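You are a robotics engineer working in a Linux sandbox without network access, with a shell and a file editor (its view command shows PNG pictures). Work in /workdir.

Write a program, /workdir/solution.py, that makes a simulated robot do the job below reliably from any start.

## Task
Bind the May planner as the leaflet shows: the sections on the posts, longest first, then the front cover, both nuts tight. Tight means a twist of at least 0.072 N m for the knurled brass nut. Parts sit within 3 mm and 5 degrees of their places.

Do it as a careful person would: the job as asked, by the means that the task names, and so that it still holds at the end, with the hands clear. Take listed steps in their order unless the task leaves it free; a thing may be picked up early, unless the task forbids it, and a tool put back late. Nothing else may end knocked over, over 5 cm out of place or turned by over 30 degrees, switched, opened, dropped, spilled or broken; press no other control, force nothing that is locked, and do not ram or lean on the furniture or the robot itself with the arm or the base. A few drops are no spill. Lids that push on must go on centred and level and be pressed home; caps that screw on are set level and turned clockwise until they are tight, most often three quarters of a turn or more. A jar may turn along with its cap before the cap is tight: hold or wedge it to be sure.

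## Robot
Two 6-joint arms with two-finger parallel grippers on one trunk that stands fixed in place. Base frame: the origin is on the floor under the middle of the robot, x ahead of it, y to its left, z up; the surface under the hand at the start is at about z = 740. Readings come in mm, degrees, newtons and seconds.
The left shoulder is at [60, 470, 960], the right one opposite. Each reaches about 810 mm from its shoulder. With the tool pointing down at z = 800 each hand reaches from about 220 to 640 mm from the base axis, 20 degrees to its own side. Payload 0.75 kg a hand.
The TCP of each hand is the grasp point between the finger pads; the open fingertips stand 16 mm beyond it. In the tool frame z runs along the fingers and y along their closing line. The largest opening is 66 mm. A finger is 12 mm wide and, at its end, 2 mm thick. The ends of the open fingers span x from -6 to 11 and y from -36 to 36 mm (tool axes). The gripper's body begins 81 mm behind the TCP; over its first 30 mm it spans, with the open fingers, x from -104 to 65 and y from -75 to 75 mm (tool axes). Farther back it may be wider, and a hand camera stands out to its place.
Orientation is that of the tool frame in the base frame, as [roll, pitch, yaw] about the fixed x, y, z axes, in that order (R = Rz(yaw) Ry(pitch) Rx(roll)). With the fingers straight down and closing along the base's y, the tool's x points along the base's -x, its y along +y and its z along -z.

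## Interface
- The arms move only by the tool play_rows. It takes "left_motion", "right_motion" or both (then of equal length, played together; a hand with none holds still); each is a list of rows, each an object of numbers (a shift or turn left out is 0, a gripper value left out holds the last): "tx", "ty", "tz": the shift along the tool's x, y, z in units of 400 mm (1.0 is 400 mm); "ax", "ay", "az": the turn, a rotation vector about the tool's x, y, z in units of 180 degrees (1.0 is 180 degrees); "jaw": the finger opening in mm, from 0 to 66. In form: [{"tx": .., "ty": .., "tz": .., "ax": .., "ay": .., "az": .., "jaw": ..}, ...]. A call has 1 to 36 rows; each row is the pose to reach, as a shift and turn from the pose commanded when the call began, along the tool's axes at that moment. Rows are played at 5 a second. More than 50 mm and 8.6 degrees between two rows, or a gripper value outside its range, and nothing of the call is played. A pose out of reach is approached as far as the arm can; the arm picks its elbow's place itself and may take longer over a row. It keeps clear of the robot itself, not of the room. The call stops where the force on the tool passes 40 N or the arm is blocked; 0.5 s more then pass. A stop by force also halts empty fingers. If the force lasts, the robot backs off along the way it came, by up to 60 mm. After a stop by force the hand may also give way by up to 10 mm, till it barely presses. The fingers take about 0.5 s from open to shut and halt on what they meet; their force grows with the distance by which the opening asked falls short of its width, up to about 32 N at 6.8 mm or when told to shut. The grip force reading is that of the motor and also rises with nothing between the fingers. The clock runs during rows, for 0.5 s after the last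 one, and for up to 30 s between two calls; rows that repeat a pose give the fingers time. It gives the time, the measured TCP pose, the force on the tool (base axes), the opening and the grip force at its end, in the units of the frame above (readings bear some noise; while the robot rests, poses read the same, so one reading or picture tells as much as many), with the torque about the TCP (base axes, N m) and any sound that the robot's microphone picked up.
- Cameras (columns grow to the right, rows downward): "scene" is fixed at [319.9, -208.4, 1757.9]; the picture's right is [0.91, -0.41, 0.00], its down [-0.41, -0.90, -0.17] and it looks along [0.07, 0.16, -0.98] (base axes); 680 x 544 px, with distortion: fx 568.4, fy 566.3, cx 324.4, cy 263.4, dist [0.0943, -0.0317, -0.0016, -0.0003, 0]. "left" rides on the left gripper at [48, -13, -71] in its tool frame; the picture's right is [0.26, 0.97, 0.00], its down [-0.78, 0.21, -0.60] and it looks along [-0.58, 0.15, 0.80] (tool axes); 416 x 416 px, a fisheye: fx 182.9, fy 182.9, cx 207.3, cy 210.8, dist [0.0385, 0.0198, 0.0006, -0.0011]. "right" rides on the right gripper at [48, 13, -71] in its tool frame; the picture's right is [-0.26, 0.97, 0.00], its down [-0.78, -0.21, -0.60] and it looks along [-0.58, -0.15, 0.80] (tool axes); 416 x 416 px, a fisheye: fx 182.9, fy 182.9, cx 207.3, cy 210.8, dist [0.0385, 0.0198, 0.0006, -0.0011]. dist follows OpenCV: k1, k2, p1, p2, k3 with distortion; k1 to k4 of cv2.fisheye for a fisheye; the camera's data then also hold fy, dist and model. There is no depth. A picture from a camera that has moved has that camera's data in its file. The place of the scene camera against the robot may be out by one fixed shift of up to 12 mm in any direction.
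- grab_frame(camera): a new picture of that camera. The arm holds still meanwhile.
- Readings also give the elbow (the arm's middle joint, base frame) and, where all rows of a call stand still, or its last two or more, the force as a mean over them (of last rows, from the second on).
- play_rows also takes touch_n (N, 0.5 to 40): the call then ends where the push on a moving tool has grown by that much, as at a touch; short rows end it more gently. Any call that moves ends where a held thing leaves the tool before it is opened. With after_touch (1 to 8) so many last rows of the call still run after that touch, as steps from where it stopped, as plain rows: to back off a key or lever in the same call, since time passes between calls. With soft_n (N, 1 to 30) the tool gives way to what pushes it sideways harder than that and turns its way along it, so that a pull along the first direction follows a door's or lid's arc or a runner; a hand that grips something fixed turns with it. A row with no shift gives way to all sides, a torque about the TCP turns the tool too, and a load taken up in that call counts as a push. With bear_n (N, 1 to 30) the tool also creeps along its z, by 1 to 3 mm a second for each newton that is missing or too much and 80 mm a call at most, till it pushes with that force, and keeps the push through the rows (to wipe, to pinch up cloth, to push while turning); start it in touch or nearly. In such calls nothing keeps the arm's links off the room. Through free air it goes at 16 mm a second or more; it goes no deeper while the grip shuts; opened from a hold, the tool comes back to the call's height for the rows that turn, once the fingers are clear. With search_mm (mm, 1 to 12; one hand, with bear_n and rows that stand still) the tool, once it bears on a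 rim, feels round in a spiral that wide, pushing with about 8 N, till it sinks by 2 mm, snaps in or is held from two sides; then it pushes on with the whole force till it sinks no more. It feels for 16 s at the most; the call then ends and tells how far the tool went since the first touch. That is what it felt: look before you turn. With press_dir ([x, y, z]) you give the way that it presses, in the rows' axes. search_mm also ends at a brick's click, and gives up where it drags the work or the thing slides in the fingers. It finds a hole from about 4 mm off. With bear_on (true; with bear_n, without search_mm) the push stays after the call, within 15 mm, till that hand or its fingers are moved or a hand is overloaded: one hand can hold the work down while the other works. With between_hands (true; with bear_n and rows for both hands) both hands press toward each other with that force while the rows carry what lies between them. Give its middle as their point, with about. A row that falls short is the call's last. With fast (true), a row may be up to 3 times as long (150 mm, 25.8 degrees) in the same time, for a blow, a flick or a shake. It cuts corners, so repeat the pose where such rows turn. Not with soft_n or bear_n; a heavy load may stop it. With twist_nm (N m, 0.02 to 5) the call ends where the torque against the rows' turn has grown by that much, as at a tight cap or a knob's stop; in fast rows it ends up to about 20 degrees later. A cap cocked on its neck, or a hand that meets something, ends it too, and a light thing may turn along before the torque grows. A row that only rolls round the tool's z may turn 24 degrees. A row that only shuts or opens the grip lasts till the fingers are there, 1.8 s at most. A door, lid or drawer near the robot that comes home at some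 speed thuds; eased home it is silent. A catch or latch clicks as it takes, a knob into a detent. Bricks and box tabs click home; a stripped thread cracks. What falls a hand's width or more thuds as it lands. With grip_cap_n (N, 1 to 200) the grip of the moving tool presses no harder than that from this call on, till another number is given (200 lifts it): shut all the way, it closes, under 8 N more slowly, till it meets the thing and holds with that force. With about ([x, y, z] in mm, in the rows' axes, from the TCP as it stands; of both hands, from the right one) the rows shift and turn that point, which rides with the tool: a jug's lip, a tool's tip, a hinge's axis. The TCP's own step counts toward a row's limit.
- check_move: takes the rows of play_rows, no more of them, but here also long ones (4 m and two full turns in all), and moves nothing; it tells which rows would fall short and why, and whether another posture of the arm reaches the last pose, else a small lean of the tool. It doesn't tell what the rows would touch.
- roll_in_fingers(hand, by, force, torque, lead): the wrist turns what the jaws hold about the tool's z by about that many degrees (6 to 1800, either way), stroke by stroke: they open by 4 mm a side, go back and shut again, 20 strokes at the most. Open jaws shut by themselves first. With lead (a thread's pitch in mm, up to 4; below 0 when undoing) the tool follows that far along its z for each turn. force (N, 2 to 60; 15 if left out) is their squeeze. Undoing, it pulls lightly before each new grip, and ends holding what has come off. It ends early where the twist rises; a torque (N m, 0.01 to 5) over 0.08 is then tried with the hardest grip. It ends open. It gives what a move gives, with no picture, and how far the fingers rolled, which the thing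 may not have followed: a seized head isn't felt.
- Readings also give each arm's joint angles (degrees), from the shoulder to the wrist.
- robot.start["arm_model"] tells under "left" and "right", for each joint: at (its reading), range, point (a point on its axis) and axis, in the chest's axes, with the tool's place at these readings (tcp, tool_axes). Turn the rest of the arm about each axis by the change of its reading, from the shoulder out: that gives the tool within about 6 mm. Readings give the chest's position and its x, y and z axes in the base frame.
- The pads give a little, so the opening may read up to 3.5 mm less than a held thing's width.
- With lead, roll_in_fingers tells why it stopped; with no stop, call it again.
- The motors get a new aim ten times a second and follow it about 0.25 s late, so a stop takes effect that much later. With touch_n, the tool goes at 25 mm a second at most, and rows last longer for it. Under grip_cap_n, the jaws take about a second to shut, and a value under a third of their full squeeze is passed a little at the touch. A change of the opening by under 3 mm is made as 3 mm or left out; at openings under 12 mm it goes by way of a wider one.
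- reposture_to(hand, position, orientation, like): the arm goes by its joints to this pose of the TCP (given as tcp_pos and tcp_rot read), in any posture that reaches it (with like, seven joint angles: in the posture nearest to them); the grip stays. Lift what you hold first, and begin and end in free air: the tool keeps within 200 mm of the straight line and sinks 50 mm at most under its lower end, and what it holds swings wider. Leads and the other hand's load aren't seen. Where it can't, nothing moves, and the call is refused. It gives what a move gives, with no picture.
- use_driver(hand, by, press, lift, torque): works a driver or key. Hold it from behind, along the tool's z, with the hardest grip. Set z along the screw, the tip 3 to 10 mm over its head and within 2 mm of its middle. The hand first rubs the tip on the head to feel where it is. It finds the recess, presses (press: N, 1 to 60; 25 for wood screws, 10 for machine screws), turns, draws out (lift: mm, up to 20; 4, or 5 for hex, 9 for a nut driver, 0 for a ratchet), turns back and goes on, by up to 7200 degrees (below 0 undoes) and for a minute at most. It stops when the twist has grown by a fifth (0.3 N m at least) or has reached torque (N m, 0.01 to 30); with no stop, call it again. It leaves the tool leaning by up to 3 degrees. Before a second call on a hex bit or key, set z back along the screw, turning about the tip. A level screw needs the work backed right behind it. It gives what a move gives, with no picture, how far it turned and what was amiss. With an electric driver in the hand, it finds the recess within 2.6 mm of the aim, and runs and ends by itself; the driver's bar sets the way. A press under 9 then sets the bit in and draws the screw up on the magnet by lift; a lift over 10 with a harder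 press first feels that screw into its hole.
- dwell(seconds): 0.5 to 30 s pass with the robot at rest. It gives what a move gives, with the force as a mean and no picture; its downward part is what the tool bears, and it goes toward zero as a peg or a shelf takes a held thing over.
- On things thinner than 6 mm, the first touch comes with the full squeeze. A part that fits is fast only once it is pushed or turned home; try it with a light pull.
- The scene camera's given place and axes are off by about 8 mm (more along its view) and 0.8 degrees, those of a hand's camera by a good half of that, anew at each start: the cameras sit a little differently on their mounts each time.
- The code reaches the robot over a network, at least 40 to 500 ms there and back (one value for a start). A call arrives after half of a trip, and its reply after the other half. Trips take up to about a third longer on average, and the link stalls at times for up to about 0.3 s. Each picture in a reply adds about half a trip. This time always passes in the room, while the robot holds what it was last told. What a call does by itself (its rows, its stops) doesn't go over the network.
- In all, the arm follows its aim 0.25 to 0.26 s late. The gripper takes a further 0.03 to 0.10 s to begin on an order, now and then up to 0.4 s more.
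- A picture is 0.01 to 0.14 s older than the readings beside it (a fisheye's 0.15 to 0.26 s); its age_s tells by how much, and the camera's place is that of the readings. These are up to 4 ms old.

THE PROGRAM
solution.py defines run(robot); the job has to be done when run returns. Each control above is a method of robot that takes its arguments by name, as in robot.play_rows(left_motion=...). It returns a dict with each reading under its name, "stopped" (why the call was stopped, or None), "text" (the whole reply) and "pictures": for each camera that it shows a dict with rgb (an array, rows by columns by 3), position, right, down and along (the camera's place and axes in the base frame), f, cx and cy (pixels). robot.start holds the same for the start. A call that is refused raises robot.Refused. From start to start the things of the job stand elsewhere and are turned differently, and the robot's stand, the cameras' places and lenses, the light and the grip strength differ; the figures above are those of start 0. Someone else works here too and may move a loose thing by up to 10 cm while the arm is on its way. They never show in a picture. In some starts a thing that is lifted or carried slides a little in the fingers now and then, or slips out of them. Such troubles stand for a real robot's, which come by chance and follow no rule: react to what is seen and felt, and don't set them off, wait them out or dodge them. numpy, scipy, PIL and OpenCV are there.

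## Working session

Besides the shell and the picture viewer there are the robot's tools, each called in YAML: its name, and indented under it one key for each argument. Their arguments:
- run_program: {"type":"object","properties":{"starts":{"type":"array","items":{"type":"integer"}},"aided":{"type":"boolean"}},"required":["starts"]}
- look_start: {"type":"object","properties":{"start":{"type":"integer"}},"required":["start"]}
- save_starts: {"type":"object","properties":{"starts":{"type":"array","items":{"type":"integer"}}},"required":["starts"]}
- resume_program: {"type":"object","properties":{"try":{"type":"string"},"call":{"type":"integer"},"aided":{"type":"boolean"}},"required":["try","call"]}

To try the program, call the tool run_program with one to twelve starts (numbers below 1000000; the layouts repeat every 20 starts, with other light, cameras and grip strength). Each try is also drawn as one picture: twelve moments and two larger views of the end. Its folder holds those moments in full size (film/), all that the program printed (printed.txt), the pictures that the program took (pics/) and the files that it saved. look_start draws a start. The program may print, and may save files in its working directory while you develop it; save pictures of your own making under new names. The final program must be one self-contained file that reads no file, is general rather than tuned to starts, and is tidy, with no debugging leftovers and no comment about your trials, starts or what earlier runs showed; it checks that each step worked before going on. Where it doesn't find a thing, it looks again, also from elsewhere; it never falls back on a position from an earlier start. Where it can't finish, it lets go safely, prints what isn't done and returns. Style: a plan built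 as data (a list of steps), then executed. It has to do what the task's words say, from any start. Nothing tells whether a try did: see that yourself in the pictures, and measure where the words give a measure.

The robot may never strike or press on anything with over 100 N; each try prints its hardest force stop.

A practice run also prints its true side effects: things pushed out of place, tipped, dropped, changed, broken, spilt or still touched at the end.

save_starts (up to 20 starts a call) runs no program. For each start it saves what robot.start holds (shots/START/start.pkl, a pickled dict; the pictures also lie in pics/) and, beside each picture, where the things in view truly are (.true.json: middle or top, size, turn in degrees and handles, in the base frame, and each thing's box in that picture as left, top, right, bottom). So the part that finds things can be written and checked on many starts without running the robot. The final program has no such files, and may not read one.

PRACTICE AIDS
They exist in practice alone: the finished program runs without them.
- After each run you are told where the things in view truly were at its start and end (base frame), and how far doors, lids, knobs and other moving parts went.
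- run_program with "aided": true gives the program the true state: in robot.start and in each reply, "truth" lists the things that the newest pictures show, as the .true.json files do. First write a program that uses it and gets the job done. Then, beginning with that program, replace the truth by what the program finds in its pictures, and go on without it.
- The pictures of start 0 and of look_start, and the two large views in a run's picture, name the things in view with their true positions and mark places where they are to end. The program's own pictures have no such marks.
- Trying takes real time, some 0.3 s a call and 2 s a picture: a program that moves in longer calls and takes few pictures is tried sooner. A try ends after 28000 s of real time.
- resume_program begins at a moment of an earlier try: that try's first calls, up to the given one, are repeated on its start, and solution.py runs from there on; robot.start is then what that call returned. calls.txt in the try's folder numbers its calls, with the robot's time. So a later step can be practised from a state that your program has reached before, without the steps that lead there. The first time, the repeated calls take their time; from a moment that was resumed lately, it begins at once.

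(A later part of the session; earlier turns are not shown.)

```bash
cd /workdir && ls && wc -l src/*.py && cat src/00_head.py src/10_geom.py src/20_view.py
```

```text
dev
pics
runs
shots
solution.py
src
start0
   68 src/00_head.py
   77 src/10_geom.py
  261 src/20_view.py
  232 src/30_arm.py
  161 src/40_board.py
  225 src/50_parts.py
  595 src/60_job.py
   38 src/90_run.py
 1657 total
import cv2
import numpy as np
from scipy.spatial import ConvexHull
from scipy.spatial.transform import Rotation

# The robot
JOINTS = [0, 1, 3, 4, 5, 6]
FRICTION = np.radians([0.25, 0.6, 0.3, 0.15, 0.1, 0.2])
SAG = np.radians([0, 0.9, 0.5, 0, 0.1, 0])
MOST_SAG = np.radians(3)
WRIST = 200
JOINT_STIFFNESS = 1.5e5  # N mm for a radian
MOST_ROWS, REST_ROWS, ROW_TURN, ROW_ROLL = 36, 3, 6.0, 20.0
FREE_PACE, CARRY_PACE, NEAR_PACE, FINE_PACE = 28.0, 18.0, 5.0, 1.5
OPEN, HARDEST_GRIP, TOUCH = 66, 200, 4
ATTEMPTS = 6
LENS_CIRCLE = 0.505
EDGE_NOISE = 0.35
FINGER_TIP = (3.4, 0, 16.3)
FINGER_OUTLINE = (  # from, to (y outward from the pad), the share that is used, the free side
    ((8.21, -0.04, 16.25), (-1.45, -0.04, 16.25), (0.25, 0.75), (0, 0, 1)),
    ((-1.45, -0.04, 16.25), (-25.91, 6.78, -50.76), (0.05, 0.9), (-1, 0, 0)),
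    ((8.21, 2.09, 16.25), (16.99, 21.16, -27.48), (0.06, 0.75), (1, 1, 0)))
FINGER_SOLIDS = (
    [(8.2, 0, 16.3), (-1.5, 0, 16.3), (8.2, 2.1, 16.3), (-1.5, 2.1, 16.3), (18, 5.5, -35), (18, 24, -35),
     (-27, 6.5, -53), (-27, 26, -53), (18, 7, -75), (18, 27, -75), (-20, 7, -75), (-20, 27, -75)],
    [(18, 6, -33), (18, 27, -33), (24, 6, -38), (24, 27, -38), (26, 6, -46), (26, 27, -46),
     (24, 6, -53), (24, 27, -53), (18, 6, -58), (18, 27, -58)])
PALM_SOLID = [(x, y, z) for x in (-104, 15) for y in (-75, 75) for z in (-70, -100)]

# The binding board, in its own frame: the origin is the middle of its top
TABLE_HEIGHT = 740
BOARD_SIZE = (330, 740, 9)
CRADLE_X, CRADLE_HALF_WIDTH, CRADLE_ENDS, CRADLE_TOP = 50, 35.8, (84, 108.3), 15
BACK_BOARD_LENGTH = 200
STACK_TOP, POST_TOP = 46, 53
POSTS = np.array([(68, 86, POST_TOP), (68, 12, POST_TOP)])

# The planner's parts; a leaf's frame lies on its top, in the middle of its punched end
LEAF_WIDTH = 55
HOLES, HOLE_RADIUS = ((18, -14), (18, -88)), 3
BETWEEN_HOLES = np.r_[np.mean(HOLES, 0), 0]
LEAF_REST, MOST_DROOP = 9, 16
NUT_RADIUS, NUT_RIM, NUT_HEIGHT = 7.75, 7.05, 12
COVER, PALEST = "front cover", "pink section"
TAB = 12
LEAVES = (  # name, length, thickness, hue of the tab
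    ("blue section", 196, 4, -155), ("purple section", 184, 4, -72), ("orange section", 172, 4, 20),
    ("yellow section", 160, 4, 49), ("green section", 148, 4, 93), ("red section", 136, 4, 3),
    ("pink section", 124, 4, -12), (COVER, 112, 3, None))

# How the job is done
LEAF_STATION, NUT_STATION = (395, -40), (395, 75)
SURVEY = (375, 175, 25)  # distance from the middle, height, lean
SEARCH = ((-30, 135, 150), (0, 375, 175), (40, 150, 130), (-90, 300, 130), (90, 300, 130), (0, 460, 150))
SLIDE_LEAN, SLIDE_FORCE, DRAG_LEAN, DRAG_FORCE = 22, 15, 30, 7
LEAF_LEAN, LEAF_GRIPS, LEAF_FORCE, TIP_BELOW = 18, (60, 85, 40), 18, 0.5
WIGGLES = (2, 3, 4, 5, 6, 6, 6, 6)
NUT_SEARCH = ((-50, 40), (-50, -60), (-50, 150), (-120, 40), (-50, 260), (-50, -140), (110, 120))
NUT_GROUNDS = (((-165, -200), (165, 200), 0), ((22, -12), (79, 101), STACK_TOP))  # corners and height
NUT_OPENING, NUT_FORCE, BEARING_FORCE = 30, 21, 5
NUT_CLEARING, CLEARING_YAW, TUMBLE, NUT_LEAN = (-75, 150, 0), 45, (30, -45), 25
NUT_AXIS = np.array([2, 0, FINGER_TIP[2]])  # where a carried nut's axis passes between the fingertips
ROLL_AXIS = FINGER_TIP[2] * np.array([0, 0, 1])
TURNING_HEIGHT, PITCH = STACK_TOP + 5.5, 0.8
STROKE, THREAD_TURN, MOST_TURN = 270, 2000, 4000
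SLIP_TWIST, AMPLE_TWIST = 0.085, 0.13
CARRY_HEIGHT, LANE = 90, -35


# ---------------------------------------------------------------- geometry

X, Y, Z = np.eye(3)


def unit(v):
    return v / np.maximum(np.linalg.norm(v, axis=-1, keepdims=True), 1e-12)


def pose(shift=(0, 0, 0), turn=(0, 0, 0)):
    """A 4 x 4 pose from a shift and a rotation vector in degrees."""
    T = np.eye(4)
    T[:3, :3] = Rotation.from_rotvec(np.asarray(turn, float), degrees=True).as_matrix()
    T[:3, 3] = shift
    return T


def frame(origin, x, y, z):
    """The pose nearest to the given origin and axes."""
    u, _, vt = np.linalg.svd(np.column_stack([x, y, z]))
    T = pose(origin)
    T[:3, :3] = u @ vt
    return T


def inv(T):
    I = np.eye(4)
    I[:3, :3] = T[:3, :3].T
    I[:3, 3] = -T[:3, :3].T @ T[:3, 3]
    return I


def apply(T, points):
    return np.asarray(points, float) @ T[:3, :3].T + T[:3, 3]


def raised(T, height):
    return pose(height * Z) @ T


def turn_of(T):
    return Rotation.from_matrix(T[:3, :3]).as_rotvec(degrees=True)


def six(T):
    """Shift and rotation vector of a pose as one vector."""
    return np.r_[T[:3, 3], turn_of(T)]


def between(A, B, share):
    T = A @ pose(turn=share * turn_of(inv(A) @ B))
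    T[:3, 3] = A[:3, 3] + share * (B[:3, 3] - A[:3, 3])
    return T


def heading(T):
    return np.degrees(np.arctan2(T[1, 0] - T[0, 1], T[0, 0] + T[1, 1]))


def tilt(T):
    return np.degrees(np.arccos(np.clip(abs(T[2, 2]), 0, 1)))


def wrap(angle, period=360.0):
    return (angle + period / 2) % period - period / 2


def spread(*sigmas):
    """A covariance from standard deviations."""
    return np.diag(np.square(np.array(sigmas, float)))


def lattice(*spans):
    """All shifts on a grid; each span is (half width, step) along one axis."""
    return np.stack(np.meshgrid(*[np.arange(-half, half + 0.01, step) for half, step in spans]), -1).reshape(-1, 3)


# ---------------------------------------------------------------- pictures

def greenness(rgb):
    return (rgb[..., 1] - rgb[..., 0]) / (rgb[..., 1] + rgb[..., 0] + 10)


def yellowness(rgb):
    return (rgb[..., 0] + rgb[..., 1] - 2 * rgb[..., 2]) / (rgb.sum(-1) + 30)


def hue(rgb):
    red, green, blue = rgb
    return np.degrees(np.arctan2(np.sqrt(3) * (green - blue), 2 * red - green - blue))


def disc(size):
    return cv2.getStructuringElement(cv2.MORPH_ELLIPSE, (size, size))


class Edges:
    """Sample points on a body's outline.

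    Each has its place, the way along the edge, the way toward the brighter side and the
    height of the wall that drops from it (0 where only the outline can be seen). The channel
    tells what brighter means: lighter, or more like wood or brass, which shadows don't mimic.
    """

    def __init__(self, point=(), along=(), bright=(), wall=(), channel="light"):
        self.point, self.along, self.bright = (np.reshape(a, (-1, 3)) for a in (point, along, bright))
        self.wall, self.channel = np.asarray(wall, float), channel

    @staticmethod
    def line(a, b, bright, wall=0.0, step=3.0):
        a, b = np.asarray(a, float), np.asarray(b, float)
        n = max(2, int(np.linalg.norm(b - a) / step))
        point = a + ((np.arange(n) + 0.5) / n)[:, None] * (b - a)
        return Edges(point, np.tile(unit(b - a), (n, 1)), np.tile(bright, (n, 1)), np.full(n, wall))

    @staticmethod
    def rectangle(x0, x1, y0, y1, z=0.0, wall=0.0, step=3.0, sign=1):
        m = 1.5
        return (Edges.line((x0, y0 + m, z), (x0, y1 - m, z), sign * X, wall, step)
                + Edges.line((x1, y0 + m, z), (x1, y1 - m, z), -sign * X, wall, step)
                + Edges.line((x0 + m, y0, z), (x1 - m, y0, z), sign * Y, wall, step)
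                + Edges.line((x0 + m, y1, z), (x1 - m, y1, z), -sign * Y, wall, step))

    @staticmethod
    def circle(centre, radius, sign, wall=0.0, count=12):
        angle = (np.arange(count) + 0.5) * 2 * np.pi / count
        out = np.column_stack([np.cos(angle), np.sin(angle), 0 * angle])
        return Edges(centre + radius * out, np.cross(Z, out), -sign * out, np.full(count, wall))

    def __add__(self, other):
        return Edges(*(np.concatenate([getattr(self, k), getattr(other, k)])
                       for k in ("point", "along", "bright", "wall")), self.channel)

    def __getitem__(self, pick):
        return Edges(self.point[pick], self.along[pick], self.bright[pick], self.wall[pick], self.channel)

    def __len__(self):
        return len(self.wall)

    def moved(self, T):
        R = T[:3, :3].T
        return Edges(apply(T, self.point), self.along @ R, self.bright @ R, self.wall, self.channel)


class Box:
    """A solid that hides what lies behind it."""

    def __init__(self, low, high, T=None):
        self.low, self.high = np.asarray(low, float), np.asarray(high, float)
        self.T = np.eye(4) if T is None else T

    def moved(self, T):
        return Box(self.low, self.high, T @ self.T)

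    def hides(self, eye, points, margin):
        I = inv(self.T)
        eye = apply(I, eye)
        ray = apply(I, points) - eye
        ray[abs(ray) < 1e-9] = 1e-9
        grow = np.array([margin, margin, 0])
        a, b = (self.low - grow - eye) / ray, (self.high + grow - eye) / ray
        enter, leave = np.minimum(a, b).max(-1), np.maximum(a, b).min(-1)
        return (enter < leave) & (leave > 0) & ((1 - enter) * np.linalg.norm(ray, axis=-1) > 0.5)


class Fit:
    """A body's pose in the camera's frame, with the evidence for it."""

    def __init__(self, T, cov, used, seen, rms):
        self.T, self.cov, self.used, self.seen, self.rms = T, cov, used, seen, rms
        self.share = used / max(seen, 1)
        self.sigma = np.sqrt(np.diag(cov))


class View:
    """One picture of a hand's fisheye camera."""

    def __init__(self, picture):
        self.rgb = np.asarray(picture["rgb"], np.float32)
        self.focal = np.array([picture["f"], picture["fy"]], float)
        self.centre = np.array([picture["cx"], picture["cy"]], float)
        self.dist = np.asarray(picture["dist"], float)
        self.read = frame(picture["position"], picture["right"], picture["down"], picture["along"])
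        smooth = cv2.GaussianBlur(self.rgb, (0, 0), 0.6)
        self.channels = {"light": smooth.max(2), "grey": smooth.mean(2), "brass": smooth @ np.float32((1, 1, -2)) + 20,
                         "wood": smooth[..., 0] - 0.9 * smooth[..., 2] + 40}
        height, width = self.rgb.shape[:2]
        v, u = np.mgrid[:height, :width]
        self.lens = ((np.hypot(u - self.centre[0], v - self.centre[1]) < LENS_CIRCLE * width)
                     & (np.minimum(u, width - 1 - u) > 2) & (np.minimum(v, height - 1 - v) > 2))
        self.free = self.lens.copy()

    def bend(self, theta):
        k, t2 = self.dist, theta * theta
        return theta * (1 + t2 * (k[0] + t2 * (k[1] + t2 * (k[2] + t2 * k[3]))))

    def pixels(self, points):
        r = np.hypot(points[..., 0], points[..., 1])
        scale = self.bend(np.minimum(np.arctan2(r, points[..., 2]), 2.0)) / np.maximum(r, 1e-9)
        return self.centre + self.focal * points[..., :2] * scale[..., None]

    def rays(self, uv):
        m = (np.asarray(uv, float) - self.centre) / self.focal
        r = np.maximum(np.linalg.norm(m, axis=-1), 1e-9)
        table = np.linspace(0, 2, 800)
        theta = np.interp(r, self.bend(table), table)
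        return np.concatenate([m * (np.sin(theta) / r)[..., None], np.cos(theta)[..., None]], -1)

    @staticmethod
    def sample(image, uv):
        grid = np.asarray(uv, np.float32).reshape(-1, 2)
        count = len(grid)
        grid = np.concatenate([grid, np.zeros((256 - count % 256, 2), np.float32)]).reshape(-1, 256, 2)
        if image.dtype == bool:
            out = cv2.remap(image.astype(np.uint8), grid, None, cv2.INTER_NEAREST) > 0
        else:
            out = cv2.remap(image, grid, None, cv2.INTER_CUBIC)
        return out.reshape((-1,) + image.shape[2:])[:count].reshape(np.shape(uv)[:-1] + image.shape[2:])

    def visible(self, points, solids=(), margin=1.5):
        """Which points (camera frame) are in the picture and hidden by no finger or solid."""
        seen = self.sample(self.free, self.pixels(points))
        for solid in solids:
            seen &= ~solid.hides(np.zeros(3), points, margin)
        return seen

    def top_down(self, T, low, high, z, step=1.0):
        """The picture laid on the plane z of a body; rows run along its x, columns along its y."""
        x, y = np.meshgrid(np.arange(low[0], high[0], step), np.arange(low[1], high[1], step), indexing="ij")
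        points = np.stack([x, y, np.full_like(x, z)], -1)
        uv = self.pixels(apply(T, points))
        return points, np.maximum(self.sample(self.rgb, uv), 0), self.sample(self.free, uv)

    def across(self, edges):
        """The samples' pixels and the direction from there to the brighter side."""
        uv = self.pixels(edges.point)
        normal = unit(self.pixels(edges.point + 0.1 * edges.along) - uv)[:, ::-1] * [-1, 1]
        return uv, normal * np.sign(((self.pixels(edges.point + 0.1 * edges.bright) - uv) * normal).sum(1))[:, None]

    def find_edges(self, edges, reach):
        """For each sample (camera frame), the nearest strong edge across it in the picture."""
        uv, normal = self.across(edges)
        tangent = normal[:, ::-1] * [-1, 1]
        offset = np.arange(-reach - 1.5, reach + 1.6, 0.25)
        grid = uv[:, None] + offset[None, :, None] * normal[:, None]
        image = self.channels[edges.channel]
        profile = sum(self.sample(image, grid + s * tangent[:, None]) for s in (-1, 0, 1)) / 3
        rise = profile[:, 8:] - profile[:, :-8]
        level = (profile[:, 8:] + profile[:, :-8]) / 2
        offset = offset[4:-4]
        peak = (rise[:, 1:-1] >= rise[:, :-2]) & (rise[:, 1:-1] > rise[:, 2:])
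        peak &= rise[:, 1:-1] > 9 + 0.07 * level[:, 1:-1]
        if reach > 4:
            peak &= self.sample(self.free, grid[:, 5:-5])
        score = peak * np.sqrt(abs(rise[:, 1:-1])) * np.exp(-0.5 * (offset[1:-1] / reach) ** 2)
        k, i = np.arange(len(uv)), score.argmax(1) + 1
        before, top, after = rise[k, i - 1], rise[k, i], rise[k, i + 1]
        shift = offset[i] + 0.125 * (before - after) / np.minimum(before - 2 * top + after, -1e-6)
        return uv + np.clip(shift, -reach, reach)[:, None] * normal, normal, score.max(1) > 0

    def fit(self, T, edges, doubt, reaches=(8, 5, 3, 2), solids=(), pivot=(0, 0, 0), noise=EDGE_NOISE):
        """Lay a body's edges on the picture.

        T is the guess of its pose in the camera's frame and doubt the covariance of that guess
        (mm, degrees; along the body's axes, about the pivot).
        """
        T = T @ pose(pivot)
        edges = edges.moved(pose(-np.asarray(pivot, float)))
        prior = np.linalg.inv(doubt)
        x, cov, used, seen, rms = np.zeros(6), doubt, 0, 0, np.inf
        for reach in reaches:
            now = T @ pose(x[:3], x[3:])
            shown = edges[self.visible(apply(now, edges.point), solids)]
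            if len(shown) < 6:
                used = 0
                break
            eye = inv(now)[:3, 3]
            wall = shown.wall * (((eye - shown.point) * shown.bright).sum(1) < 0)
            shown.point = shown.point - 0.5 * wall[:, None] * Z
            found, normal, hit = self.find_edges(shown.moved(now), reach)

            def miss(v, points=shown.point):
                return ((self.pixels(apply(T @ pose(v[:3], v[3:]), points)) - found) * normal).sum(1)

            blur = np.hypot(noise, 1.5 * (miss(x, shown.point + 0.5 * wall[:, None] * Z) - miss(x)))
            for _ in range(4):
                r = miss(x)
                J = np.column_stack([(miss(x + 0.01 * e) - r) / 0.01 for e in np.eye(6)])
                width = np.hypot(blur, 0.12 * reach if reach > 2 else 0)
                w = hit / width ** 2 / (1 + (r / (1.5 * width)) ** 2) ** (1 if reach > 3 else 2)
                H = J.T @ (J * w[:, None]) + prior
                x = x - np.linalg.solve(H, J.T @ (w * r) + prior @ x)
            r, sharp = miss(x), blur < 1.0
            good = hit & sharp & (abs(r) < 2.5 * blur)
            cov, used, seen = np.linalg.inv(H), int(good.sum()), int(sharp.sum())
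            rms = float(np.sqrt(np.mean(r[good] ** 2))) if used else np.inf
        return Fit(T @ pose(x[:3], x[3:]) @ pose(-np.asarray(pivot, float)), cov, used, seen, rms)

    def fit_wide(self, T, edges, doubt, solids=(), pivot=(0, 0, 0), tries=60):
        """Like fit, for a rough guess: first the best of many poses around it is picked."""
        random = np.random.default_rng(0)
        pivot = np.asarray(pivot, float)
        thin = edges[::max(1, len(edges) // 250)]
        ranked = []
        for v in np.vstack([np.zeros(6), 0.8 * random.multivariate_normal(np.zeros(6), doubt, tries)]):
            guess = T @ pose(pivot) @ pose(v[:3], v[3:]) @ pose(-pivot)
            shown = thin.moved(guess)
            shown = shown[self.visible(shown.point, solids)]
            if len(shown) > 6:
                ranked.append((self.find_edges(shown, 5)[2].sum() - 0.3 * len(shown), guess))
        ranked.sort(key=lambda entry: -entry[0])
        fits = [self.fit(guess, edges, doubt, (14, 9, 6, 4, 3, 2, 2), solids, pivot)
                for guess in [T] + [guess for _, guess in ranked[:4]]]
        return max(fits, key=lambda f: f.used * f.share)

    def best_shift(self, T, edges, shifts):
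        """T, moved by that one of the shifts (body axes) at which the edges show most contrast."""
        uv = self.pixels(apply(T, edges.point + shifts[:, None]))
        across = 2 * self.across(edges.moved(T))[1]
        image = self.channels[edges.channel]
        bright, dark = self.sample(image, uv + across), self.sample(image, uv - across)
        contrast = np.clip((bright - dark) / (bright + dark + 20), -0.2, 0.4)
        return T @ pose(shifts[(contrast * self.sample(self.free, uv)).sum(1).argmax()])

    def mask_hand(self, tool, jaw):
        """Mark what the fingers and the gripper's body hide; tool is its pose in the camera's frame."""
        hidden = np.zeros(self.lens.shape, np.uint8)
        solids = [np.array(part) * (1, side, 1) + (0, side * jaw / 2, 0)
                  for side in (-1, 1) for part in FINGER_SOLIDS] + [np.array(PALM_SOLID)]
        share = np.linspace(0, 1, 12)[:, None]
        for corners in solids:
            for face in ConvexHull(corners).simplices:
                a, b, c = corners[face]
                rim = np.vstack([a + share * (b - a), b + share * (c - b), c + share * (a - c)])
                cv2.fillPoly(hidden, [np.round(self.pixels(apply(tool, rim))).astype(np.int32)], 1)
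        self.free = self.lens & (cv2.dilate(hidden, np.ones((3, 3)), iterations=3) == 0)
```

```bash
cd /workdir && cat src/30_arm.py src/40_board.py
```

```text
# ---------------------------------------------------------------- arms

class Setback(Exception):
    """Something went wrong that another attempt may put right."""


def expect(holds, otherwise):
    if not holds:
        raise Setback(otherwise)


class Chain:
    """An arm's kinematics, in the frame of its readings."""

    def __init__(self, start, side):
        model = start["arm_model"][side]
        chest = frame(start["chest position"], *start["chest axes"])
        self.rest = np.radians(model["at"])[JOINTS]
        self.limits = np.radians(model["range"])[JOINTS]
        self.points = apply(chest, model["point"])[JOINTS]
        self.axes = unit(np.array(model["axis"])[JOINTS] @ chest[:3, :3].T)
        self.tool = chest @ frame(model["tcp"], *model["tool_axes"])
        self.shoulder = self.points[1]
        self.spin = np.sign(self.axes[5] @ self.tool[:3, 2])

    def forward(self, q):
        """The tool's pose at these joint angles, and the Jacobian there."""
        turns = Rotation.from_rotvec(self.axes * (q - self.rest)[:, None]).as_matrix()
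        T, axes, points = np.eye(4), [], []
        for axis, point, turn in zip(self.axes, self.points, turns):
            axes.append(T[:3, :3] @ axis)
            points.append(apply(T, point))
            link = np.eye(4)
            link[:3, :3], link[:3, 3] = turn, point - turn @ point
            T = T @ link
        T = T @ self.tool
        return T, np.vstack([np.cross(axes, T[:3, 3] - np.array(points)).T, np.array(axes).T])

    def solve(self, goal, q):
        """The joint angles nearest to q that reach the goal, or come closest to it."""
        weight = np.array([1, 1, 1, 200, 200, 200])
        for _ in range(40):
            T, J = self.forward(q)
            miss = np.r_[goal[:3, 3] - T[:3, 3], np.radians(turn_of(goal @ inv(T)))] * weight
            J = J * weight[:, None]
            step = np.linalg.solve(J.T @ J + 25 * np.eye(6), J.T @ miss)
            q = np.clip(q + step * min(1, 0.3 / max(abs(step).max(), 1e-9)), *self.limits.T)
            if abs(step).max() < 2e-5:
                break
        return q


class Arm:
    """One arm with its camera.

    The joints are soft and stick, so each aim leads the wanted pose by the sag that was last
    seen and by the friction in the direction of travel. The readings are off from the truth
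    in a smooth way, so each picture of the board leaves an anchor that ties them to it.
    """

    def __init__(self, robot, side):
        self.robot, self.side = robot, side
        self.sign = 1 if side == "left" else -1
        self.chain = Chain(robot.start, side)
        self.note(robot.start)
        self.aim = self.goal = self.read
        self.sag, self.slack, self.unloaded = -SAG, np.zeros(6), self.force[2]
        self.given_mount = inv(self.read) @ View(robot.start["pictures"][side]).read
        self.mount = self.given_mount
        self.anchor, self.anchors, self.knows_posts = None, [], False
        self.load = self.held = self.source = None

    def note(self, reply):
        self.read = pose(reply[self.side + "_tcp_pos"])
        self.read[:3, :3] = Rotation.from_euler("xyz", reply[self.side + "_tcp_rot"], degrees=True).as_matrix()
        self.q = self.chain.solve(self.read, np.radians(reply[self.side + "_joint angles"])[JOINTS])
        self.jaw = reply[self.side + "_gripper_width"]
        self.force = np.array(reply[self.side + "_force"])
        self.twist = -self.read[:3, 2] @ reply[self.side + "_wrist_torque"]

    @property
    def push(self):
        return self.force[2] - self.unloaded

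    @property
    def rolled(self):
        """How far the last joint is turned clockwise from the middle of its range."""
        return self.chain.spin * np.degrees(self.q[5])

    def aims(self, path):
        """The poses to command so that the readings follow the path."""
        q, aims = self.chain.solve(self.goal, self.q), []
        for T in path:
            ahead = self.chain.solve(T, q)
            self.slack = np.clip(self.slack + 6 * (ahead - q), -FRICTION, FRICTION)
            aims.append(self.chain.forward(ahead + self.sag + self.slack)[0])
            q = ahead
        self.goal = path[-1]
        return aims

    def learn_sag(self):
        lead = self.chain.solve(self.aim, self.q) - self.q - self.slack
        self.sag, self.goal, self.unloaded = np.clip(lead, -MOST_SAG, MOST_SAG), self.read, self.force[2]

    def halt(self):
        """After a stop the robot holds the tool where it is, and takes that as the aim."""
        self.aim, self.goal, self.sag = self.read, self.read, -self.slack

    def reaches(self, goal):
        miss = six(inv(goal) @ self.chain.forward(self.chain.solve(goal, self.q))[0])
        return np.linalg.norm(miss[:3]) < 3 and np.linalg.norm(miss[3:]) < 2

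    def swing(self, point, shift, turn):
        """The turn about the wrist that shifts a point sideways and turns it about the vertical."""
        (x, y, z), spin = point - apply(self.read, -WRIST * Z), np.radians(turn)
        wrist = apply(self.aim, -WRIST * Z)
        return pose(wrist, np.degrees([(spin * x - shift[1]) / z, (spin * y + shift[0]) / z, spin])) @ pose(-wrist)

    def nudge(self, point, shift, turn, wiggle=0):
        """Shift a point that rides with the tool a little, and turn it about the vertical.

        All but the way down is left to the wrist, whose joints stick far less than the others.
        With wiggle, the point weaves by that many mm to all sides on its way.
        """
        swing = self.swing(point, shift, turn)
        aim = raised(swing @ self.aim, min(0, shift[2] - (apply(swing, point) - point)[2]))
        lead = six(inv(self.read) @ aim)
        expect(np.linalg.norm(lead[:3]) < 40 and np.linalg.norm(lead[3:]) < 9, "the arm doesn't follow")
        count, aims = 24 if wiggle else 1 + int(np.linalg.norm(shift) / FINE_PACE), []
        for share in np.arange(1, count + 1) / count:
            x, y, yaw = wiggle * np.array([1, 0.7, 0.15]) * np.sin(np.pi * share * np.array([8, 3, 5]))
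            aims.append(self.swing(point, (x, y), yaw) @ between(self.aim, aim, share))
        play({self: aims + [aim]})
        self.goal = self.read

    def heave(self, height):
        """Raise the aim by the shoulder alone."""
        q = self.chain.solve(self.aim, self.q)
        q[1] += height / self.chain.forward(q)[1][2, 1]
        play({self: [self.chain.forward(q)[0]] * 2})
        self.goal = self.read

    def bear(self, force):
        """Bear down that much harder on what the fingers hold."""
        q = self.chain.solve(self.aim, self.q) - force * self.chain.forward(self.q)[1][2] / JOINT_STIFFNESS
        play({self: [between(self.aim, self.chain.forward(q)[0], share) for share in (0.5, 1)]})
        self.goal = self.read

    def grip(self, jaw, **options):
        play({self: [self.aim] * 6}, jaw, **options)
        self.goal = self.read

    def let_go(self, jaw):
        """Ease off, so that the fingertips don't jam on what they press, and open them."""
        if self.push > TOUCH:
            self.bear(-self.push)
        self.grip(jaw)
        self.load = None

    def roll(self, turn, rest=1):
        """Roll the tool clockwise, by its last joint alone."""
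        count = max(1, int(np.ceil(abs(turn) / ROW_ROLL)))
        aims = [self.aim @ pose(turn=turn * (k + 1) / count * Z) for k in range(count)]
        play({self: aims + aims[-1:] * rest})
        self.goal = self.read

    def roll_to(self, angle):
        self.roll(angle - self.rolled)

    def jump(self, goal):
        """Go through free air by the joints; this also makes the aim known again."""
        q = self.chain.solve(goal, self.q)
        like = np.insert(np.degrees(q), 2, 0.0)
        aim = self.chain.forward(q - SAG)[0]
        self.note(self.robot.reposture_to(
            hand=self.side, position=aim[:3, 3].tolist(), like=like.tolist(),
            orientation=Rotation.from_matrix(aim[:3, :3]).as_euler("xyz", degrees=True).tolist()))
        self.aim, self.goal, self.sag, self.slack = aim, self.read, -SAG, np.zeros(6)

    def picture(self):
        view = View(self.robot.grab_frame(camera=self.side)["pictures"][self.side])
        view.mask_hand(inv(self.mount), self.jaw)
        self.read = view.read @ inv(self.given_mount)
        return view

    def plane(self, T):
        """The turn of the arm's own vertical plane when the tool is at T."""
        out = apply(T, -WRIST * Z) - self.chain.shoulder
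        return pose(turn=np.degrees(np.arctan2(out[1], out[0])) * Z)[:3, :3]


def drive(routes, pace=FREE_PACE, jaw=None, free=True):
    """Take arms together through waypoints (poses as read); pace is in mm a row.

    A free move touches nothing, so it comes to rest and shows how far the arm sags.
    """
    paths = {arm: [] for arm in routes}
    corners = {arm: [arm.goal] + list(route) for arm, route in routes.items()}
    for k in range(len(next(iter(routes.values())))):
        legs = np.array([six(inv(c[k]) @ c[k + 1]) for c in corners.values()])
        count = int(np.ceil(max(np.linalg.norm(legs[:, :3], axis=1).max() / pace,
                                np.linalg.norm(legs[:, 3:], axis=1).max() / ROW_TURN, 1)))
        for arm, c in corners.items():
            paths[arm] += [between(c[k], c[k + 1], (i + 1) / count) for i in range(count)]
    play({arm: arm.aims(path + path[-1:] * REST_ROWS * free) for arm, path in paths.items()}, jaw)
    if free:
        for arm in routes:
            arm.learn_sag()


def play(aims, jaw=None, **options):
    """Command each arm's poses, one a row."""
    robot = next(iter(aims)).robot
    for first in range(0, len(next(iter(aims.values()))), MOST_ROWS):
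        parts = {arm: poses[first:first + MOST_ROWS] for arm, poses in aims.items()}
        reply = robot.play_rows(**options, **{arm.side + "_motion": [row(inv(arm.aim) @ T, jaw) for T in part]
                                              for arm, part in parts.items()})
        for arm, part in parts.items():
            arm.aim = part[-1]
            arm.note(reply)
            if reply["stopped"]:
                arm.halt()
        if reply["stopped"]:
            raise Setback(reply["stopped"])


def row(step, jaw):
    values = np.r_[step[:3, 3] / 400, turn_of(step) / 180]
    entry = dict(zip(("tx", "ty", "tz", "ax", "ay", "az"), values.tolist()))
    return entry if jaw is None else dict(entry, jaw=float(jaw))


# ---------------------------------------------------------------- the board

def finger_edges(jaw):
    edges = Edges()
    for side in (-1, 1):
        flip, out = np.array([1, side, 1]), side * jaw / 2 * Y
        for a, b, (start, end), free in FINGER_OUTLINE:
            a, b = a * flip + out, b * flip + out
            edges += Edges.line(a + start * (b - a), a + end * (b - a), unit(free * flip), step=1.5)
    return edges


def board_edges():
    width, length, _ = BOARD_SIZE
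    edges = Edges.rectangle(-width / 2, width / 2, -length / 2, length / 2, step=6, sign=-1)
    near, far = CRADLE_ENDS
    for side in (-1, 1):
        x = CRADLE_X + side * LEAF_WIDTH / 2
        edges += Edges.line((x, 3 - near, CRADLE_TOP), (x, near - 3, CRADLE_TOP), -side * X, 3, 4)
        edges += Edges.line((CRADLE_X + 2 - CRADLE_HALF_WIDTH, side * far, CRADLE_TOP),
                            (CRADLE_X - 2 + CRADLE_HALF_WIDTH, side * far, CRADLE_TOP), -side * Y, CRADLE_TOP, 2)
        x = CRADLE_X + side * CRADLE_HALF_WIDTH
        for end in (-1, 1):
            edges += Edges.line((x, end * (near + 2), CRADLE_TOP), (x, end * (far - 2), CRADLE_TOP),
                                -side * X, CRADLE_TOP, 2)
    edges.channel = "wood"
    return edges


def search_board(views, cameras):
    """The rough pose of the board, which is greener than the table round it."""
    step, half = 10, np.array([400, 700])
    inner = (BOARD_SIZE[1] // step | 1, BOARD_SIZE[0] // step | 1)
    best = (0.012 * inner[0] * inner[1], None)
    for yaw in range(-30, 31, 3):
        T, vote = pose((500, 0, TABLE_HEIGHT + BOARD_SIZE[2]), yaw * Z), 0
        for view, camera in zip(views, cameras):
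            points, rgb, free = view.top_down(inv(camera) @ T, -half, half, 0, step)
            green, free = greenness(rgb), free & (rgb.max(-1) > 55)
            vote = vote + free * np.clip(green - np.percentile(green[free], (10, 90)).mean(), -0.06, 0.06)
        inside, around = (cv2.boxFilter(vote, -1, (inner[0] + rim, inner[1] + rim), normalize=False,
                                        borderType=cv2.BORDER_CONSTANT) for rim in (0, 10))
        score = 2 * inside - around
        if score.max() > best[0]:
            best = score.max(), T @ pose(points[np.unravel_index(score.argmax(), score.shape)])
    return best[1]


class Anchor:
    """A camera's pose as read, its true pose as the board shows it and the doubt that was left."""

    def __init__(self, arm, read, true, doubt):
        self.arm, self.camera, self.doubt = arm, true, doubt
        self.read = read @ inv(arm.given_mount)

    @property
    def true(self):
        return self.camera @ inv(self.arm.mount)

    def doubt_at(self, read):
        step = six(inv(self.read) @ read)
        far = np.linalg.norm(step[:3]) + 3 * np.linalg.norm(step[3:])
        return self.doubt + spread(*[0.15 + 0.02 * far] * 3, *[0.06 + 0.008 * far] * 3)


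class Board:
    """Where the board lies, and how each arm's readings map onto it."""

    def __init__(self, arms):
        self.arms, self.edges, self.T = arms, board_edges(), np.eye(4)

    def error(self, arm, read):
        """The shift and the turn that lead from a reading to the true pose (base axes)."""
        known, true = arm.anchor.read, arm.anchor.true
        swing = arm.plane(read) @ arm.plane(known).T
        return true[:3, 3] - known[:3, 3], swing @ true[:3, :3] @ known[:3, :3].T @ swing.T

    def true_of(self, arm, read):
        """The tool's pose on the board for a reading."""
        shift, turn = self.error(arm, read)
        return inv(self.T) @ frame(read[:3, 3] + shift, *(turn @ read[:3, :3]).T)

    def read_of(self, arm, true):
        """The reading at which the tool has this pose on the board."""
        read = true = self.T @ true
        for _ in range(3):
            shift, turn = self.error(arm, read)
            read = frame(true[:3, 3] - shift, *(turn.T @ true[:3, :3]).T)
        return read

    def recall(self, arm, read):
        """Go by the anchor that tells most about this reading."""
        arm.anchor = min(arm.anchors, key=lambda anchor: np.trace(anchor.doubt_at(read)[:3, :3]))

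    def glance(self, arm):
        """A picture; its attribute board is the board's pose in it, as far as that is known."""
        view = arm.picture()
        self.recall(arm, arm.read)
        view.board = inv(self.true_of(arm, arm.read) @ arm.mount)
        return view

    def locate(self, arm, view, doubt, solids, held=(), least=35):
        """The board's fit to a picture, or None."""
        tool = (inv(view.board) @ inv(arm.mount))[:3, 3]
        hiding = [solid.moved(view.board) for solid in solids] + [solid.moved(inv(arm.mount)) for solid in held]
        if np.trace(doubt[:3, :3]) > 12:
            fit = view.fit_wide(view.board, self.edges, doubt, hiding, tool)
        else:
            fit = view.fit(view.board, self.edges, doubt, (5, 3, 2), hiding, tool)
        TRACE("track", arm, view, fit, self.edges, hiding)
        return fit if fit.used >= least and fit.share > 0.5 else None

    def keep(self, arm, view, fit):
        view.board, arm.anchor = fit.T, Anchor(arm, view.read, self.T @ inv(fit.T), fit.cov)
        arm.anchors.append(arm.anchor)

    def track(self, arm, view, solids, held=()):
        """Find the board near its place in a picture and keep that as an anchor; tells whether it was found."""
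        doubt = arm.anchor.doubt_at(arm.read)
        fit = self.locate(arm, view, doubt, solids, held)
        if fit is None:
            fit = self.locate(arm, view, doubt + spread(15, 15, 5, 2, 2, 3), solids, held, 80)
            if fit is None:
                return False
            shift = (inv(arm.mount @ fit.T) - inv(arm.mount @ view.board))[:3, 3]
            expect(np.linalg.norm(shift) < 8 + 2 * np.sqrt(doubt[0, 0]), "the board has moved")
        self.keep(arm, view, fit)
        return True

    def find(self, solids):
        """Search for the board in a picture from each hand, far apart; returns the pictures, or None."""
        if all(arm.anchors for arm in self.arms):
            views = [self.glance(arm) for arm in self.arms]
            cameras, doubt = [self.T @ inv(view.board) for view in views], spread(10, 10, 4, 1.5, 1.5, 2)
        else:
            views = [arm.picture() for arm in self.arms]
            cameras, doubt = [view.read for view in views], spread(22, 22, 8, 4, 4, 5)
        guess, fits = search_board(views, cameras), []
        if guess is None:
            return None
        for arm, view, camera in zip(self.arms, views, cameras):
            view.board = inv(camera) @ guess
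            fits.append(self.locate(arm, view, doubt, solids, least=80)
                        or self.locate(arm, view, doubt + spread(15, 15, 5, 2, 2, 3), solids, least=80))
        if None in fits:
            return None
        read = np.array([arm.read[:3, 3] for arm in self.arms])
        true = np.array([inv(arm.mount @ fit.T)[:3, 3] for arm, fit in zip(self.arms, fits)])
        a, b = read[0] - read[1], true[0] - true[1]
        T = pose(turn=np.degrees(np.arctan2(a[1], a[0]) - np.arctan2(b[1], b[0])) * Z)
        T[:3, 3] = (read - apply(T, true)).mean(0)
        if np.linalg.norm(apply(T, true) - apply(self.T, true), axis=1).max() > 3:
            self.T = T
            for arm in self.arms:
                arm.anchors, arm.knows_posts = [], False
        for arm, view, fit in zip(self.arms, views, fits):
            self.keep(arm, view, fit)
        TRACE("board", self.T)
        return views
```

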